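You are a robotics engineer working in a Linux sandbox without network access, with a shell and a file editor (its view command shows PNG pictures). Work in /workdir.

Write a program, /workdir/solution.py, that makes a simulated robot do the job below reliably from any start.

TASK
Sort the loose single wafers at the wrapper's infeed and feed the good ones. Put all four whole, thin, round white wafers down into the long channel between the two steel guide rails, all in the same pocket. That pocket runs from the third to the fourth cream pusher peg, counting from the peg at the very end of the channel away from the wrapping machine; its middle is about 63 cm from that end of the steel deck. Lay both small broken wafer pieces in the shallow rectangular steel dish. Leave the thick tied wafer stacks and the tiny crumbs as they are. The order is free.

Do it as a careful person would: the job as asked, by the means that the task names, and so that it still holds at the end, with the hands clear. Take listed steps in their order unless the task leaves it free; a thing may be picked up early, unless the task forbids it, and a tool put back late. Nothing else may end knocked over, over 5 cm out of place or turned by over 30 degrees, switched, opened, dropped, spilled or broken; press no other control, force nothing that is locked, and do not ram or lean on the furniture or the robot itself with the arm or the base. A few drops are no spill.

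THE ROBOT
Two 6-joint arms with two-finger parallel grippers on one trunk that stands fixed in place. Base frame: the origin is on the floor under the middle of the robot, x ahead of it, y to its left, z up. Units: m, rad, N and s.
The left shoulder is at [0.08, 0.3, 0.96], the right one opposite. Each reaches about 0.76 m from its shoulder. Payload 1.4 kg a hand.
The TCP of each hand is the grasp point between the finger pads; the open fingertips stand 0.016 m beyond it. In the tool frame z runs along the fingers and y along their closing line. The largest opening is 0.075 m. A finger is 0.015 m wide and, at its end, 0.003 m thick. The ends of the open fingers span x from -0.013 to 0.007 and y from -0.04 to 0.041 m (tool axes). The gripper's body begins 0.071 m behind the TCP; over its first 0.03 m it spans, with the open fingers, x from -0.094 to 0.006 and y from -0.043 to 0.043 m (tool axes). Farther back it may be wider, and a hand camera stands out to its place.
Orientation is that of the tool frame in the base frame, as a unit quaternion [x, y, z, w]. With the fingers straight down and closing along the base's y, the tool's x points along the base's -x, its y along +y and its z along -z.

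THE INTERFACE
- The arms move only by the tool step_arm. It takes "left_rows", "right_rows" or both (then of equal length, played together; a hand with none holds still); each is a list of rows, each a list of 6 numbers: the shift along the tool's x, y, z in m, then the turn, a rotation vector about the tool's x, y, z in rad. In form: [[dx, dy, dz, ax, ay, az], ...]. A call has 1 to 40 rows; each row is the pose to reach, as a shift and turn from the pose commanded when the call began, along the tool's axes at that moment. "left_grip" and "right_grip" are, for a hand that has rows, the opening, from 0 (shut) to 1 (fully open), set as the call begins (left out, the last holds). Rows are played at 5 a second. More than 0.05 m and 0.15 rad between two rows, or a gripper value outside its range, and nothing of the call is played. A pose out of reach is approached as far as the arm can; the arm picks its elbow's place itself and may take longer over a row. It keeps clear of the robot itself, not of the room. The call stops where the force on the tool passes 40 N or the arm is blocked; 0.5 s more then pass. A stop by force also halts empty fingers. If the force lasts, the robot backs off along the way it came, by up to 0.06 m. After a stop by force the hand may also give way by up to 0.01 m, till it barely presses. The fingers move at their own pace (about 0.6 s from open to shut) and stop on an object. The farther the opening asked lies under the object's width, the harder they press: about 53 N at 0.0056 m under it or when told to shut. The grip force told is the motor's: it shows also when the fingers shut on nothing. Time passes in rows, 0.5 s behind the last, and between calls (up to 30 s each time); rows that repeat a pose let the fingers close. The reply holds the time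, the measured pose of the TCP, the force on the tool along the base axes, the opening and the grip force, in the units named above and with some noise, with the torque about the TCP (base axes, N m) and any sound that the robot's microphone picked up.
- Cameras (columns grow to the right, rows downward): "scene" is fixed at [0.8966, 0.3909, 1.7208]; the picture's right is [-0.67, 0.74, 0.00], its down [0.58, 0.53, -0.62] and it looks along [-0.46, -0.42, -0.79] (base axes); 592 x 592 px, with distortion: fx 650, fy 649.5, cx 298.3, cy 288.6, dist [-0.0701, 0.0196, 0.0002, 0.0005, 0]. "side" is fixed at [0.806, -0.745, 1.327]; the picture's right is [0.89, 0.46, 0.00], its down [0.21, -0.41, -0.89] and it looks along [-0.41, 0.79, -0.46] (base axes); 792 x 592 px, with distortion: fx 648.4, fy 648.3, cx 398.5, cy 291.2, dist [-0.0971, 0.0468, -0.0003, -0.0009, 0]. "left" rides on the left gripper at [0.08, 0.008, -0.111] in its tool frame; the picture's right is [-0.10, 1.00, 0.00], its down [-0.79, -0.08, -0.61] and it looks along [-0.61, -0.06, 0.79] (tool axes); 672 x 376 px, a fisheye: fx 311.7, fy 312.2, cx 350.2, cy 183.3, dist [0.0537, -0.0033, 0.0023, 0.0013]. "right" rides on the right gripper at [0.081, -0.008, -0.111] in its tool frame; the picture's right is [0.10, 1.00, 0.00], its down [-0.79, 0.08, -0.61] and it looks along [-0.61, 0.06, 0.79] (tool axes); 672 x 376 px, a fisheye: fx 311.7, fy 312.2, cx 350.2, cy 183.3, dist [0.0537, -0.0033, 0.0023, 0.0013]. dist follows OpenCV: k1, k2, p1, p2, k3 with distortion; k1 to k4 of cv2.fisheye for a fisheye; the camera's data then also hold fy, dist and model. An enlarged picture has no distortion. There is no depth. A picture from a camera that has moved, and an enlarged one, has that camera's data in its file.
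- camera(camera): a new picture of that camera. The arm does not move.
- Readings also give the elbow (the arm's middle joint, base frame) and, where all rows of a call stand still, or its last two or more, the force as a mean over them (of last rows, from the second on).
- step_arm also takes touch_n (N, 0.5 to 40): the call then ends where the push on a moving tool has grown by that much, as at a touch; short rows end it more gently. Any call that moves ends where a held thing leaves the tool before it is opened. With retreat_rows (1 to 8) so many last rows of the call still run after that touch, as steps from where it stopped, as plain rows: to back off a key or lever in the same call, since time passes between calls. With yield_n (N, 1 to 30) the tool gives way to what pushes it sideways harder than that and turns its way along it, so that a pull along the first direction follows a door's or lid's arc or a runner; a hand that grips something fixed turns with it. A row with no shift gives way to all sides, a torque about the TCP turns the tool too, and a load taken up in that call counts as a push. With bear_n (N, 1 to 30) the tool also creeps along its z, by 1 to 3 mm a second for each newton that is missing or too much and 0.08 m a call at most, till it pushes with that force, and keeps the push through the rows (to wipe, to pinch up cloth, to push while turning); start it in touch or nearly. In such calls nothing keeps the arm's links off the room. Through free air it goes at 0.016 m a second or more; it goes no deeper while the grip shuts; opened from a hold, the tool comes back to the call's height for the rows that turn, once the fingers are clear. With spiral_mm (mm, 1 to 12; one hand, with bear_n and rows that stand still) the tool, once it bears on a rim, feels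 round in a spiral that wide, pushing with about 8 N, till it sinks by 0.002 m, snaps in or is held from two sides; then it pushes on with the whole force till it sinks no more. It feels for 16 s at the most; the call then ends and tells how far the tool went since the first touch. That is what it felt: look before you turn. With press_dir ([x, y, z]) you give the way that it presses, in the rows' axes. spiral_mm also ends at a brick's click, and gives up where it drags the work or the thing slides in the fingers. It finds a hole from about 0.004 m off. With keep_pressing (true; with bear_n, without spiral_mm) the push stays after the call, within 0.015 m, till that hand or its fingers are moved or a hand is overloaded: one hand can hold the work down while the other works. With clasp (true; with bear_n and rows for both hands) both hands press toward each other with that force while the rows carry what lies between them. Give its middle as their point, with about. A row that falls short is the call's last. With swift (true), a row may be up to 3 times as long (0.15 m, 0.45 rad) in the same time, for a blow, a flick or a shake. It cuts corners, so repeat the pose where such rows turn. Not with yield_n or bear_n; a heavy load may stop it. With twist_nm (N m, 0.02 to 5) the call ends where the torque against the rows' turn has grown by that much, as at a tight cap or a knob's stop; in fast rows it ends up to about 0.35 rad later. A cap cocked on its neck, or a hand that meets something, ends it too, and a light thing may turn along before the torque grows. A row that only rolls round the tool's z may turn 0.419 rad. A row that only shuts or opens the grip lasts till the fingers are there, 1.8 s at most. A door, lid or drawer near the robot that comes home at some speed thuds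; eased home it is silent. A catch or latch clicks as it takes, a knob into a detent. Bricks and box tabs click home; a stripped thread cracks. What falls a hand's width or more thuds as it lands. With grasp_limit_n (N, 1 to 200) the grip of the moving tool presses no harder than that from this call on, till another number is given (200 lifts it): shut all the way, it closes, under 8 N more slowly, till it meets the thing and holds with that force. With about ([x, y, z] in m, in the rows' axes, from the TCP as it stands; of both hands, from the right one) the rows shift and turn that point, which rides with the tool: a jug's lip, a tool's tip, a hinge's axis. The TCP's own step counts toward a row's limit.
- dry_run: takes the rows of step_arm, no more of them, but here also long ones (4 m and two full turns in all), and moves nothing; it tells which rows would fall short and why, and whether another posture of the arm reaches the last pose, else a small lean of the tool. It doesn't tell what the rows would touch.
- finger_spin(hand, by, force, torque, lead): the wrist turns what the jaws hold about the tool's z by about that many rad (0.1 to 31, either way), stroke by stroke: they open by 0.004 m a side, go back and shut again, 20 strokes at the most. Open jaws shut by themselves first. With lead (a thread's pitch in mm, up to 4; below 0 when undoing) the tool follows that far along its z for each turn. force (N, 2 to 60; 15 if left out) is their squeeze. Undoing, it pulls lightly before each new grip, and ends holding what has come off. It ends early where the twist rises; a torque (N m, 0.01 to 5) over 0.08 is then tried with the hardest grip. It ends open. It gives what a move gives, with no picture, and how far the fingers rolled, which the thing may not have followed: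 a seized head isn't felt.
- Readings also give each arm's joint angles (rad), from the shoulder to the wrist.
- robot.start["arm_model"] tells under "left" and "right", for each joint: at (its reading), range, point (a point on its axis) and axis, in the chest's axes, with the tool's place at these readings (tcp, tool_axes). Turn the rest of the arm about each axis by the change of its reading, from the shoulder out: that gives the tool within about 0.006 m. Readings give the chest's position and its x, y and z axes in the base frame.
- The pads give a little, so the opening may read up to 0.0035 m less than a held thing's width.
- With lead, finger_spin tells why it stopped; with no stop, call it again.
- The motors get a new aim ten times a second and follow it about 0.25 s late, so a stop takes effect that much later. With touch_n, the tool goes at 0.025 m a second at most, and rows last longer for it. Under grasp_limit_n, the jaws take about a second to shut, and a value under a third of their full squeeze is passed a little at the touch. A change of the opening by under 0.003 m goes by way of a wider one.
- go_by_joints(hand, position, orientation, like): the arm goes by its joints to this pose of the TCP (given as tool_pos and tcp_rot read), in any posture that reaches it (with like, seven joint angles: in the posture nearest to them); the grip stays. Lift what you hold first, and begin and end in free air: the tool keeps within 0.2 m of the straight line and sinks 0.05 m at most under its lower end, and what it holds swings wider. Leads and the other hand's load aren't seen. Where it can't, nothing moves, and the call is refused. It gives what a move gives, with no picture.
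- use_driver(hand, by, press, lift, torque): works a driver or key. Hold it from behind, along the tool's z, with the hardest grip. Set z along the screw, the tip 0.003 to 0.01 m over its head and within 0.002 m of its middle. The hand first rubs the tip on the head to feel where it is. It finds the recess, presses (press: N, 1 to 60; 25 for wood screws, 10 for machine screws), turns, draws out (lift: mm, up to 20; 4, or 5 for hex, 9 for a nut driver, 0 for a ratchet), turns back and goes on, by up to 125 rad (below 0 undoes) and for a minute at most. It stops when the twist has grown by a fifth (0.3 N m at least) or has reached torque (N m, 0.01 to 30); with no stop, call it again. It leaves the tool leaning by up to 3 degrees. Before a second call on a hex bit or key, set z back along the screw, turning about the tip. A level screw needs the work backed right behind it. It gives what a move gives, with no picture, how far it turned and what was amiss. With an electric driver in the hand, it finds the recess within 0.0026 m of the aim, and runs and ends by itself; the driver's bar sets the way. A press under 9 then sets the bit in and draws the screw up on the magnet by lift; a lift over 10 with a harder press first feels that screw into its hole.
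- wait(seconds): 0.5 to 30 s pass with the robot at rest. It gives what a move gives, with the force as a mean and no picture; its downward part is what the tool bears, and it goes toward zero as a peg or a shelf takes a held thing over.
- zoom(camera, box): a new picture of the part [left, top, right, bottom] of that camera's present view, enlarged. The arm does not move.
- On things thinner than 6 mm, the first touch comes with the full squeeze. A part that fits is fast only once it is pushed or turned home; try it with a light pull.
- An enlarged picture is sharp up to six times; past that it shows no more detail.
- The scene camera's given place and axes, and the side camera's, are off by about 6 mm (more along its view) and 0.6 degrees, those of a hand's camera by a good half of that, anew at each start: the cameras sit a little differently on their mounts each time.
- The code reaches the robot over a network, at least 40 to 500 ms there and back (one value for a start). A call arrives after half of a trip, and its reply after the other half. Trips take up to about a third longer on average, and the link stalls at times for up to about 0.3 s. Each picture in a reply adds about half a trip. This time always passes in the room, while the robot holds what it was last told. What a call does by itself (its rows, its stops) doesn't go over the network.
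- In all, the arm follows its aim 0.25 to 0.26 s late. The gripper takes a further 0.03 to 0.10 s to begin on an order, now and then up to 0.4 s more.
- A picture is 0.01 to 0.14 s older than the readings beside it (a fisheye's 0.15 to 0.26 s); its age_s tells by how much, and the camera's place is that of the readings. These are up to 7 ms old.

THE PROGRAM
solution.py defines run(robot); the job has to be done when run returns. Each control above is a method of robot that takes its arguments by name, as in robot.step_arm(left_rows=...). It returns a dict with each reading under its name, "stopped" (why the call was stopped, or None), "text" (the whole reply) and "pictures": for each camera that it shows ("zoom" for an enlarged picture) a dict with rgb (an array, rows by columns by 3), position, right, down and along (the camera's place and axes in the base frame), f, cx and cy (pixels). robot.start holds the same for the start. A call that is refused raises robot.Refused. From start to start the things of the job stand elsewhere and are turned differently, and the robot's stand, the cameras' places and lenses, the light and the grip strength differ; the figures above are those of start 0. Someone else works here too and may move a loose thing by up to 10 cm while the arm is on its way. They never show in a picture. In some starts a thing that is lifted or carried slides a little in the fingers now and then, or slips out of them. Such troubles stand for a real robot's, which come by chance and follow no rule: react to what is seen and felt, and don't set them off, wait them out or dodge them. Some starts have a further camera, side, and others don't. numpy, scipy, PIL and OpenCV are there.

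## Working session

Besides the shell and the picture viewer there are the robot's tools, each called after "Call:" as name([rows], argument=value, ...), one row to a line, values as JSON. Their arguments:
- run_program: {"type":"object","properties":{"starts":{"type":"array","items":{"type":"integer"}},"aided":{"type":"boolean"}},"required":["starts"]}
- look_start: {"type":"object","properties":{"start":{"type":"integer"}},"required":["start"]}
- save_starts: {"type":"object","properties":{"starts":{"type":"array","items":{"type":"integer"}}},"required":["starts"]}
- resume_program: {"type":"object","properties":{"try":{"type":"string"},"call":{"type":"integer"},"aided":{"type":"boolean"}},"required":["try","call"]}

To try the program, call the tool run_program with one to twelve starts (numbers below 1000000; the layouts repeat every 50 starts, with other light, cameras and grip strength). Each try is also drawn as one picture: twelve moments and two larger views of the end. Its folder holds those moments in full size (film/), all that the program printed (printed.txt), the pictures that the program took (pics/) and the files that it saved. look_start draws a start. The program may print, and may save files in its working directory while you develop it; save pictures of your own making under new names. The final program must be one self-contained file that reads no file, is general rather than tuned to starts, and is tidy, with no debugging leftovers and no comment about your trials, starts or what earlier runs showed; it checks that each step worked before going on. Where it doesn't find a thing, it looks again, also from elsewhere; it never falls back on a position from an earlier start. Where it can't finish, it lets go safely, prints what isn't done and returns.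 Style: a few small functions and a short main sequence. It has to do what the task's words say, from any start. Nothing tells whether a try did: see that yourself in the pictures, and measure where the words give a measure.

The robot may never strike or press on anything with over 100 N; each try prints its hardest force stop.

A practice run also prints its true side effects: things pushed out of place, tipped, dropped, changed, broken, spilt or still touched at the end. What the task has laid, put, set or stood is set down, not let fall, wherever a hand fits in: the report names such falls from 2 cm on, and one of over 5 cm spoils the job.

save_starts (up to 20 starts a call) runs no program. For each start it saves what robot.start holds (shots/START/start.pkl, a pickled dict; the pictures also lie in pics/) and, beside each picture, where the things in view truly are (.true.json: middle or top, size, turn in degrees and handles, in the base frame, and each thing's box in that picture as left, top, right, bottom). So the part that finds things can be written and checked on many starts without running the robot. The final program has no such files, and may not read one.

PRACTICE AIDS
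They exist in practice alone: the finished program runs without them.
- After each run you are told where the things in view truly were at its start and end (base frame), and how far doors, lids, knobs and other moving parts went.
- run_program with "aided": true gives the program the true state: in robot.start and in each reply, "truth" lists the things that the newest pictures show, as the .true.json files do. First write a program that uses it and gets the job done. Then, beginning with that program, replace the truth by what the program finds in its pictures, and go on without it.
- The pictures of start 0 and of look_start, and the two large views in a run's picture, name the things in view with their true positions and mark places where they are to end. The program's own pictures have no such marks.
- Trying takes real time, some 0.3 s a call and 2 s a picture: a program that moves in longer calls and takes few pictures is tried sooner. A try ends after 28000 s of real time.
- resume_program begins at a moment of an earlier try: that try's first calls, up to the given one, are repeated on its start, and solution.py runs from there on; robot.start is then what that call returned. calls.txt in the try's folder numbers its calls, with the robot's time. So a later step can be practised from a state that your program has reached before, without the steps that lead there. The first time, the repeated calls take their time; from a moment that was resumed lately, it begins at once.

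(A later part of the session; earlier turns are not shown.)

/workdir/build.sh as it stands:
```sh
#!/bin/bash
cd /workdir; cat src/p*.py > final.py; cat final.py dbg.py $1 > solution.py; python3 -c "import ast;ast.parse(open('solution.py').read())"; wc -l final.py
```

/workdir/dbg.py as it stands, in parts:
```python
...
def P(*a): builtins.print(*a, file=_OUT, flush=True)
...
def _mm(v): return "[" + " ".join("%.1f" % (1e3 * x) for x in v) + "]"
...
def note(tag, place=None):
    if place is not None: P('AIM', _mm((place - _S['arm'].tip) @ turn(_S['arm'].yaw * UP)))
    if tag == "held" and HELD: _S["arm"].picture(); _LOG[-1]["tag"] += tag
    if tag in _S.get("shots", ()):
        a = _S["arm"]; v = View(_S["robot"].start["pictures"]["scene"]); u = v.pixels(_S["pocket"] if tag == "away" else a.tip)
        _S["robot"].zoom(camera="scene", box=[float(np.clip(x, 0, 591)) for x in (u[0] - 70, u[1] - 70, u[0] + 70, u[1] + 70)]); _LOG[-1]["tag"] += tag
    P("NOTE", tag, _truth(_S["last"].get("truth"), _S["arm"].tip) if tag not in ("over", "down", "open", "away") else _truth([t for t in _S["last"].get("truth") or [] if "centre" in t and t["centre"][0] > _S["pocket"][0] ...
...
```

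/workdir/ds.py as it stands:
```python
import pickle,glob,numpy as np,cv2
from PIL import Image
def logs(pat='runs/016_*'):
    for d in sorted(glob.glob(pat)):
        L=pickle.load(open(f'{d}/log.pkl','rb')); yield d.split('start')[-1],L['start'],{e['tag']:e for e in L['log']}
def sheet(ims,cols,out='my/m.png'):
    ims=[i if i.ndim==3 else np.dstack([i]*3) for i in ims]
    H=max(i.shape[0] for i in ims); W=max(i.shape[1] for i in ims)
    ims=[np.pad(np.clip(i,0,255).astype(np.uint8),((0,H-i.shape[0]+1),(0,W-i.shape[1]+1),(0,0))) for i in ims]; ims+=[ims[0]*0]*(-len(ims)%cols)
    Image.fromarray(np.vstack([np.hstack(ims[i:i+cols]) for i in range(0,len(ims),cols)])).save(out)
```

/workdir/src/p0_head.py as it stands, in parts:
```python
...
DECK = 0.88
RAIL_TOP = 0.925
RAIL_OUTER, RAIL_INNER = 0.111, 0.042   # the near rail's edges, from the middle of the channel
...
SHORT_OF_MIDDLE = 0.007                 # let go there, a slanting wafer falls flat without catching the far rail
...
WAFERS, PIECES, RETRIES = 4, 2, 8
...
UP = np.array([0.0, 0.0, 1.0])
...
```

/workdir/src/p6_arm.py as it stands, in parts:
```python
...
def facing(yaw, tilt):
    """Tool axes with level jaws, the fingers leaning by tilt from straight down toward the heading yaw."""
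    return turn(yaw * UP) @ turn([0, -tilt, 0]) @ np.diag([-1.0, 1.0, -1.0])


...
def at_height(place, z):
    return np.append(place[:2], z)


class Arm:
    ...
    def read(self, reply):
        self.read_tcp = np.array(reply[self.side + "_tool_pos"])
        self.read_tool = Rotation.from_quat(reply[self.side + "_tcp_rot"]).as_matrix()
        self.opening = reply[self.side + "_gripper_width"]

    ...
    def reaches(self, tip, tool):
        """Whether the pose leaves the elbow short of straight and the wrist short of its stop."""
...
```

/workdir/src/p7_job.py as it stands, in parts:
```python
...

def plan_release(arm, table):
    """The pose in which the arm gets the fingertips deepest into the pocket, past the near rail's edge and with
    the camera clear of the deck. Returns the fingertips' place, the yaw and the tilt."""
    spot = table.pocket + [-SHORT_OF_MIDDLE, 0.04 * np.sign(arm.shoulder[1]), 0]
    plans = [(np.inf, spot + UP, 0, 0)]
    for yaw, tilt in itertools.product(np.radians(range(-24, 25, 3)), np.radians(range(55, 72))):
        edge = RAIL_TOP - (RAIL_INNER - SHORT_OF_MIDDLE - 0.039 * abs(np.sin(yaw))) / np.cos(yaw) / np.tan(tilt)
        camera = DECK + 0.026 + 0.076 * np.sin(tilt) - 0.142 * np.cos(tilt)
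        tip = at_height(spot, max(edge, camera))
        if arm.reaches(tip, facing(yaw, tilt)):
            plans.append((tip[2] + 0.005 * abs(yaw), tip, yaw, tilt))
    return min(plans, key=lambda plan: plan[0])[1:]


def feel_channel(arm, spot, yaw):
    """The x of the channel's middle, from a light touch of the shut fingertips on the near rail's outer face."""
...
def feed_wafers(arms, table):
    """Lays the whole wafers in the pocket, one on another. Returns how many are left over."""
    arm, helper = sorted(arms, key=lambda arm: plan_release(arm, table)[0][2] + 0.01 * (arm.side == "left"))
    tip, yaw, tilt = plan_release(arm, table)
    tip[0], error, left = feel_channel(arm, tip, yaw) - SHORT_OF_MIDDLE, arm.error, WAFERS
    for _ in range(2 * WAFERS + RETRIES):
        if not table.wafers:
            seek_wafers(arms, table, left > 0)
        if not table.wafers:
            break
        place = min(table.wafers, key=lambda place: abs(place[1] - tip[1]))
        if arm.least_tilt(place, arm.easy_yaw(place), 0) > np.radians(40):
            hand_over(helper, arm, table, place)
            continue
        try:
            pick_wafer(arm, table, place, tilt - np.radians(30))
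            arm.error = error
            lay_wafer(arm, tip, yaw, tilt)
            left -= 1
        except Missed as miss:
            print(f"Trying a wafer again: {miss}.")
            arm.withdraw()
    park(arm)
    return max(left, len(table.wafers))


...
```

```bash
cd /workdir && cat dbg.py && cat sm.py; grep -n STOP runs/028_start4/out.txt
```

```text
# ======== practice wrapper
import pickle, sys, traceback, builtins, time
OFFSETS = [0, 0, 0, 0]
_OUT = open("out.txt", "w"); _LOG = []; _S = {}
def P(*a): builtins.print(*a, file=_OUT, flush=True)
def _ang(R):
    a = Rotation.from_matrix(R @ np.diag([-1., 1, -1])).as_euler("ZXY", degrees=True); return "y%.0f t%.0f r%.1f" % (a[0], -a[2], a[1])
def print(*a): P("PRINT", *a); builtins.print(*a)
def _mm(v): return "[" + " ".join("%.1f" % (1e3 * x) for x in v) + "]"
def _where():
    f = sys._getframe(2); out = []
    while f and f.f_code.co_name != "run":
        out.append("%s" % f.f_code.co_name); last = f; f = f.f_back
    return "<".join([o for o in out if o not in ("steer", "_s", "feed_wafers", "clear_pieces", "picture", "call")][:2])
def _truth(T, near=None, rel=0):
    out = []
    for t in T or []:
        if t["name"] in ("single sago wafer", "broken wafer"):
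            c = np.array(t["centre"])
            if near is None or length(c - near) < 0.06: out.append("%s%s t%s" % (t["name"][0], _mm(c - rel if near is None else c - near), t.get("tilt")))
    return " ".join(out)
class _Proxy:
    def __init__(s, robot): s._r = robot; s.start = robot.start; s.Refused = robot.Refused; s.n = 0
    def __getattr__(s, name):
        def call(**kw):
            r = getattr(s._r, name)(**kw); s.n += 1; _S["last"] = r; _S["n"] = s.n
            if name in ("camera", "zoom"):
                a = _S.get("arms", {}).get(kw["camera"])
                e = dict(tag="%d" % s.n, where=_where(), cam=kw["camera"], pic=list(r["pictures"].values())[0], truth=r.get("truth"))
                if a: e.update(p=a.read_tcp, R=a.read_tool, error=a.error.copy(), mount=a.mount.copy(), w=a.opening)
                _LOG.append(e)
            return r
        return call
_init = Arm.__init__
def _i(self, robot, side): _init(self, robot, side); _S.setdefault("arms", {})[side] = self
Arm.__init__ = _i
_step = Arm.step
_hold = Arm.hold
def _h(self, width): P("WIDTH %.1f" % (1e3 * width)); _hold(self, width)
Arm.hold = _h
def _s(self, shift, *a, **k):
    try: _step(self, shift, *a, **k)
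    finally: _after(self, shift)
def _after(self, shift):
    r = _S["last"]; _S["arm"] = self
    extra = [l[:70] for l in r["text"].split("\n") if any(w in l for w in ("sound", "hear", "reach", "thud"))]
    P("%d %s %s by%s %s %s w%.1f F%s %s %s %s" % (_S["n"], self.side[0], _where(), "[%d %d %d]" % tuple(np.round(1e3 * shift)), _mm(self.tip), _ang(self.tool), 1e3 * self.opening,
      str(np.round(r[self.side + "_wrist_force"]).astype(int).tolist()).replace(",", ""), _truth(r.get("truth"), self.tip), "STOP " + r["stopped"] if r["stopped"] else "", extra or ""))
Arm.step = _s
_look = look
def look(arm, table, *a, **k):
    t = time.time(); out = _look(arm, table, *a, **k)
    P("%3d LOOK %s %s err%s %s mount%s seen %s (%.1fs)" % (_S["n"], arm.side[0], _where(), _mm(arm.error[:3]), np.degrees(arm.error[3:]).round(1), _mm(arm.mount), " ".join(_mm(m[:2]) for m in out[1]), time.time() - t))
    return out
_fp = find_pocket
def find_pocket(arm):
    t = _fp(arm); P("POCKET", _mm(t.pocket), "wafers", " ".join(_mm(m[:2]) for m in t.wafers), "err", _mm(arm.error[:3]), np.degrees(arm.error[3:]).round(1)); return t
def note(tag, place=None):
    if place is not None: P('AIM', _mm((place - _S['arm'].tip) @ turn(_S['arm'].yaw * UP)))
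    if tag == "held" and HELD: _S["arm"].picture(); _LOG[-1]["tag"] += tag
    if tag in _S.get("shots", ()):
        a = _S["arm"]; v = View(_S["robot"].start["pictures"]["scene"]); u = v.pixels(_S["pocket"] if tag == "away" else a.tip)
        _S["robot"].zoom(camera="scene", box=[float(np.clip(x, 0, 591)) for x in (u[0] - 70, u[1] - 70, u[0] + 70, u[1] + 70)]); _LOG[-1]["tag"] += tag
    P("NOTE", tag, _truth(_S["last"].get("truth"), _S["arm"].tip) if tag not in ("over", "down", "open", "away") else _truth([t for t in _S["last"].get("truth") or [] if "centre" in t and t["centre"][0] > _S["pocket"][0] - .12], None, _S["pocket"]), "tip", _mm(_S["arm"].tip), "w%.1f" % (1e3 * _S["arm"].opening))
_fc = feel_channel
def feel_channel(arm, spot, yaw):
    x = _fc(arm, spot, yaw); P("CHANNEL felt %.1f seen %.1f" % (1e3 * x, 1e3 * spot[0] + 7)); return x
_run = run
def run(robot):
    _S["robot"] = p = _Proxy(robot); _S["shots"] = SHOTS
    T = robot.start.get("truth") or []
    P("TRUTH", _truth(T), [(t["name"], t.get("top"), t.get("yaw")) for t in T if t["name"] in ("tail feed pocket", "wafer dish")])
    _S["pocket"] = np.array(([t["top"] for t in T if t["name"] == "tail feed pocket"] or [[0, 0, 0]])[0])
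    try: _run(p)
    except Exception: P(traceback.format_exc()); builtins.print(traceback.format_exc()[-600:])
    pickle.dump(dict(log=_LOG, start=robot.start), open("log.pkl", "wb"))
SHOTS = ("away",); HELD = False
import sys,re,glob
# compact summary of a run's out.txt
for d in sorted(glob.glob(f'runs/{sys.argv[1]}_*')):
    L=open(d+'/out.txt').read().split('\n'); o=[]; n=0
    for l in L:
        m=re.match(r'(\d+) ',l)
        if m: n=m.group(1)
        if l.startswith('PRINT'): o.append(f'<{n} {l[6:]}>')
        elif l.startswith('CHANNEL'): o.append(l[8:].replace('felt ','f').replace('seen ','s'))
        elif 'STOP' in l: o.append(f'<{n} '+l[l.index('STOP'):][:110]+'>')
        elif 'out of reach' in l: o.append(f'<{n} reach {l.split()[2]}>')
        elif l.startswith('NOTE down'):
            w=re.findall(r's\[(\S+) (\S+) (\S+)\] t(\d+)',l)
            if w: w=max(w,key=lambda a:float(a[2])); o.append('D(%d,%d,%d t%s)'%(float(w[0]),float(w[1]),float(w[2]),w[3]))
        elif l.startswith('NOTE lift'): o.append('L'+l.split()[-1][1:])
        elif 'Error' in l: o.append(l)
    print(d[5:],n,' '.join(o))
239:232 l feel<pick by[0 0 0] [544.1 39.8 888.3] y-14 t21 r0.0 w51.9 F[-2 1 0] b[2.9 13.2 -6.3] t0 STOP stopped in row 4 (left hand): the force on the tool passed its limit at 40 N (the readings are from after the stop); the commanded pose is now the measured one 
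```

```bash
cd /workdir && sed -n 228,250p runs/028_start4/out.txt | cut -c1-260; ./build.sh
```

```text
221 l grip<withdraw by[0 0 0] [553.5 113.2 882.2] y-10 t19 r-0.6 w44.9 F[6 -3 3] b[5.5 3.8 -0.2] t0  
222 l move<withdraw by[-1 0 73] [555.1 115.9 953.9] y-10 t23 r0.2 w44.7 F[-7 2 -3]   
223 l grip<withdraw by[0 0 0] [555.3 115.7 954.1] y-10 t23 r0.2 w75.0 F[2 -1 2]   
224 l move<rise_to by[-134 9 106] [425.2 123.5 1058.3] y-0 t20 r0.3 w75.0 F[5 -2 5]   
225 LOOK l overlook<_run err[-2.1 3.4 -7.8] [-2.8  4.7  0.8] mount[-1.5 -2.4 9.6] seen [555.2 -205.7] [556.4 -295.1] [554.2 -116.8] [560.4 -26.2] (1.8s)
226 l move<hover by[84 -69 -130] [504.3 62.3 930.1] y-13 t24 r0.3 w75.0 F[-5 4 -2]   
227 LOOK l hover<_run err[-1.4 6.0 -9.1] [-2.5  5.2  0.3] mount[-1.5 -2.4 9.6] seen [555.0 -117.7] [555.6 -205.4] (1.7s)
228 l move<pick by[41 -23 0] [551.1 38.3 934.5] y-14 t26 r-0.5 w75.0 F[-11 7 -4] b[-4.1 14.7 -52.5] t0  
229 l grip<pick by[0 0 0] [546.9 39.5 923.0] y-14 t24 r-0.1 w51.9 F[6 -2 2] b[0.1 13.5 -41.0] t0  
230 l move<pick by[-1 2 -27] [545.8 39.8 906.1] y-14 t22 r-0.1 w51.9 F[-1 0 1] b[1.2 13.2 -24.1] t0  
231 l move<pick by[0 2 -10] [544.2 41.3 893.1] y-14 t21 r-0.2 w51.9 F[-9 4 -3] b[2.8 11.7 -11.1] t0  
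232 l feel<pick by[0 0 0] [544.1 39.8 888.3] y-14 t21 r0.0 w51.9 F[-2 1 0] b[2.9 13.2 -6.3] t0 STOP stopped in row 4 (left hand): the force on the tool passed its limit at 40 N (the readings are from after the stop); the commanded pose is now the measured one 
233 l feel<pick by[0 0 0] [544.0 40.1 882.6] y-14 t20 r0.1 w51.9 F[8 -4 6] b[3.0 12.9 -0.6] t0  
234 l feel<pick by[0 0 0] [543.2 40.3 882.5] y-14 t21 r0.2 w51.9 F[2 -2 3] b[3.8 12.7 -0.5] t0  
236 l glide<pick by[0 0 5] [543.6 40.8 883.3] y-14 t21 r0.0 w51.9 F[5 -3 4] b[3.4 12.2 -1.3] t0  
237 l glide<pick by[4 0 1] [545.3 40.5 883.6] y-14 t21 r0.0 w51.9 F[-8 4 -2] b[1.7 12.5 -1.6] t0  
238 l glide<pick by[4 1 1] [550.1 39.2 884.2] y-14 t21 r-0.2 w51.9 F[-9 4 -2] b[-3.1 13.8 -2.2] t0  
239 l glide<pick by[-1 2 0] [549.2 40.5 884.8] y-14 t21 r0.0 w51.9 F[1 -1 1] b[-2.2 12.5 -2.8] t0  
240 l feel<glide by[0 0 0] [549.2 40.7 882.8] y-14 t21 r0.0 w51.9 F[8 -5 7] b[-2.2 12.3 -0.8] t0  
241 l feel<glide by[0 0 0] [549.0 40.8 882.9] y-14 t21 r0.0 w51.9 F[2 -2 4] b[-2.0 12.2 -0.9] t0  
AIM [1.0 1.5 0.0]
NOTE pinch b[-2.0 12.2 -0.9] t0 tip [549.0 40.8 882.9] w51.9
WIDTH 31.8
807 final.py
```

```bash
cd /workdir && python3 - <<'EOF'
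import re
p='src/p7_job.py'; s=open(p).read()
old=s[s.index('def plan_release'):s.index('def feel_channel')]
new='''def plan_release(arm, pocket):
    """The pose in which the arm gets the fingertips deepest into the pocket, past the near rail's edge and with
    the camera clear of the deck. Returns the fingertips' place, the yaw and the tilt."""
    plans = [(np.inf, pocket + UP, 0, 0)]
    for aside, yaw, tilt in itertools.product((0, 0.028), np.radians(range(-24, 25, 3)), np.radians(range(55, 72))):
        edge = RAIL_TOP - (RAIL_INNER - SHORT_OF_MIDDLE - 0.039 * abs(np.sin(yaw))) / np.cos(yaw) / np.tan(tilt)
        camera = DECK + 0.026 + 0.076 * np.sin(tilt) - 0.142 * np.cos(tilt)
        tip = at_height(pocket + [-SHORT_OF_MIDDLE, aside * np.sign(arm.shoulder[1]), 0], max(edge, camera))
        if arm.reaches(tip, facing(yaw, tilt)):
            plans.append((tip[2] + 0.005 * abs(yaw) + 0.03 * aside, tip, yaw, tilt))
    return min(plans, key=lambda plan: plan[0])[1:]


'''
s=s.replace(old,new)
s=s.replace('''    arm, helper = sorted(arms, key=lambda arm: plan_release(arm, table)[0][2] + 0.01 * (arm.side == "left"))
    tip, yaw, tilt = plan_release(arm, table)
    tip[0], error, left = feel_channel(arm, tip, yaw) - SHORT_OF_MIDDLE, arm.error, WAFERS
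''','''    arm, helper = sorted(arms, key=lambda arm: plan_release(arm, table.pocket)[0][2] + 0.002 * (arm.side == "left"))
    middle = feel_channel(arm, *plan_release(arm, table.pocket)[:2])
    tip, yaw, tilt = plan_release(arm, np.append(middle, table.pocket[1:]))
    error, left = arm.error, WAFERS
    note("plan", None, tip, yaw, tilt, arm)
''')
open(p,'w').write(s)
p='dbg.py'; s=open(p).read()
s=s.replace('''def note(tag, place=None):
''','''def note(tag, place=None, *more):
    if tag == "plan": P("PLAN", more[3].side, _mm(more[0] - _S["pocket"]), np.degrees(more[1:3]).round()); return
''')
open(p,'w').write(s)
p='sm.py'; s=open(p).read()
s=s.replace("        elif 'STOP' in l","        elif l.startswith('PLAN'): o.append(l[5:])\n        elif 'STOP' in l")
s=s.replace("o.append(f'<{n} '+l[l.index('STOP'):][:110]+'>')","o.append(f'<{n} {l.split()[2]} '+l[l.index('STOP')+13:][:60]+'>')")
open(p,'w').write(s)
EOF
./build.sh; cat lv.py | head -30
```

```text
808 final.py
import pickle,sys,cv2,numpy as np
from ds import sheet
# lv.py cols dir:filter ... ; crops hand pictures round the fingertips
cols=int(sys.argv[1]); ims=[]
for a in sys.argv[2:]:
    d,f=a.split(':'); L=pickle.load(open(f'runs/{d}/log.pkl','rb'))['log']
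    for e in L:
        if any((k.isdigit() and e['tag']==k) or (not k.isdigit() and (k in e['tag'] or e['where'].startswith(k))) for k in f.split(',')):
            im=e['pic']['rgb']
            if e['cam'] in('left','right') and im.shape[1]==672: im=im[::-1,::-1]; im=im[100:330,170:500] if cols>3 else cv2.resize(im,None,fx=.75,fy=.75,interpolation=cv2.INTER_AREA)
            else: im=cv2.resize(im,None,fx=(330 if cols>3 else 500)/im.shape[1],fy=(330 if cols>3 else 500)/im.shape[1],interpolation=cv2.INTER_AREA)
            im=im.copy(); cv2.putText(im,d[-2:]+' '+e['tag'],(3,14),0,0.5,(255,255,0),1); ims.append(im)
sheet(ims,cols)
```

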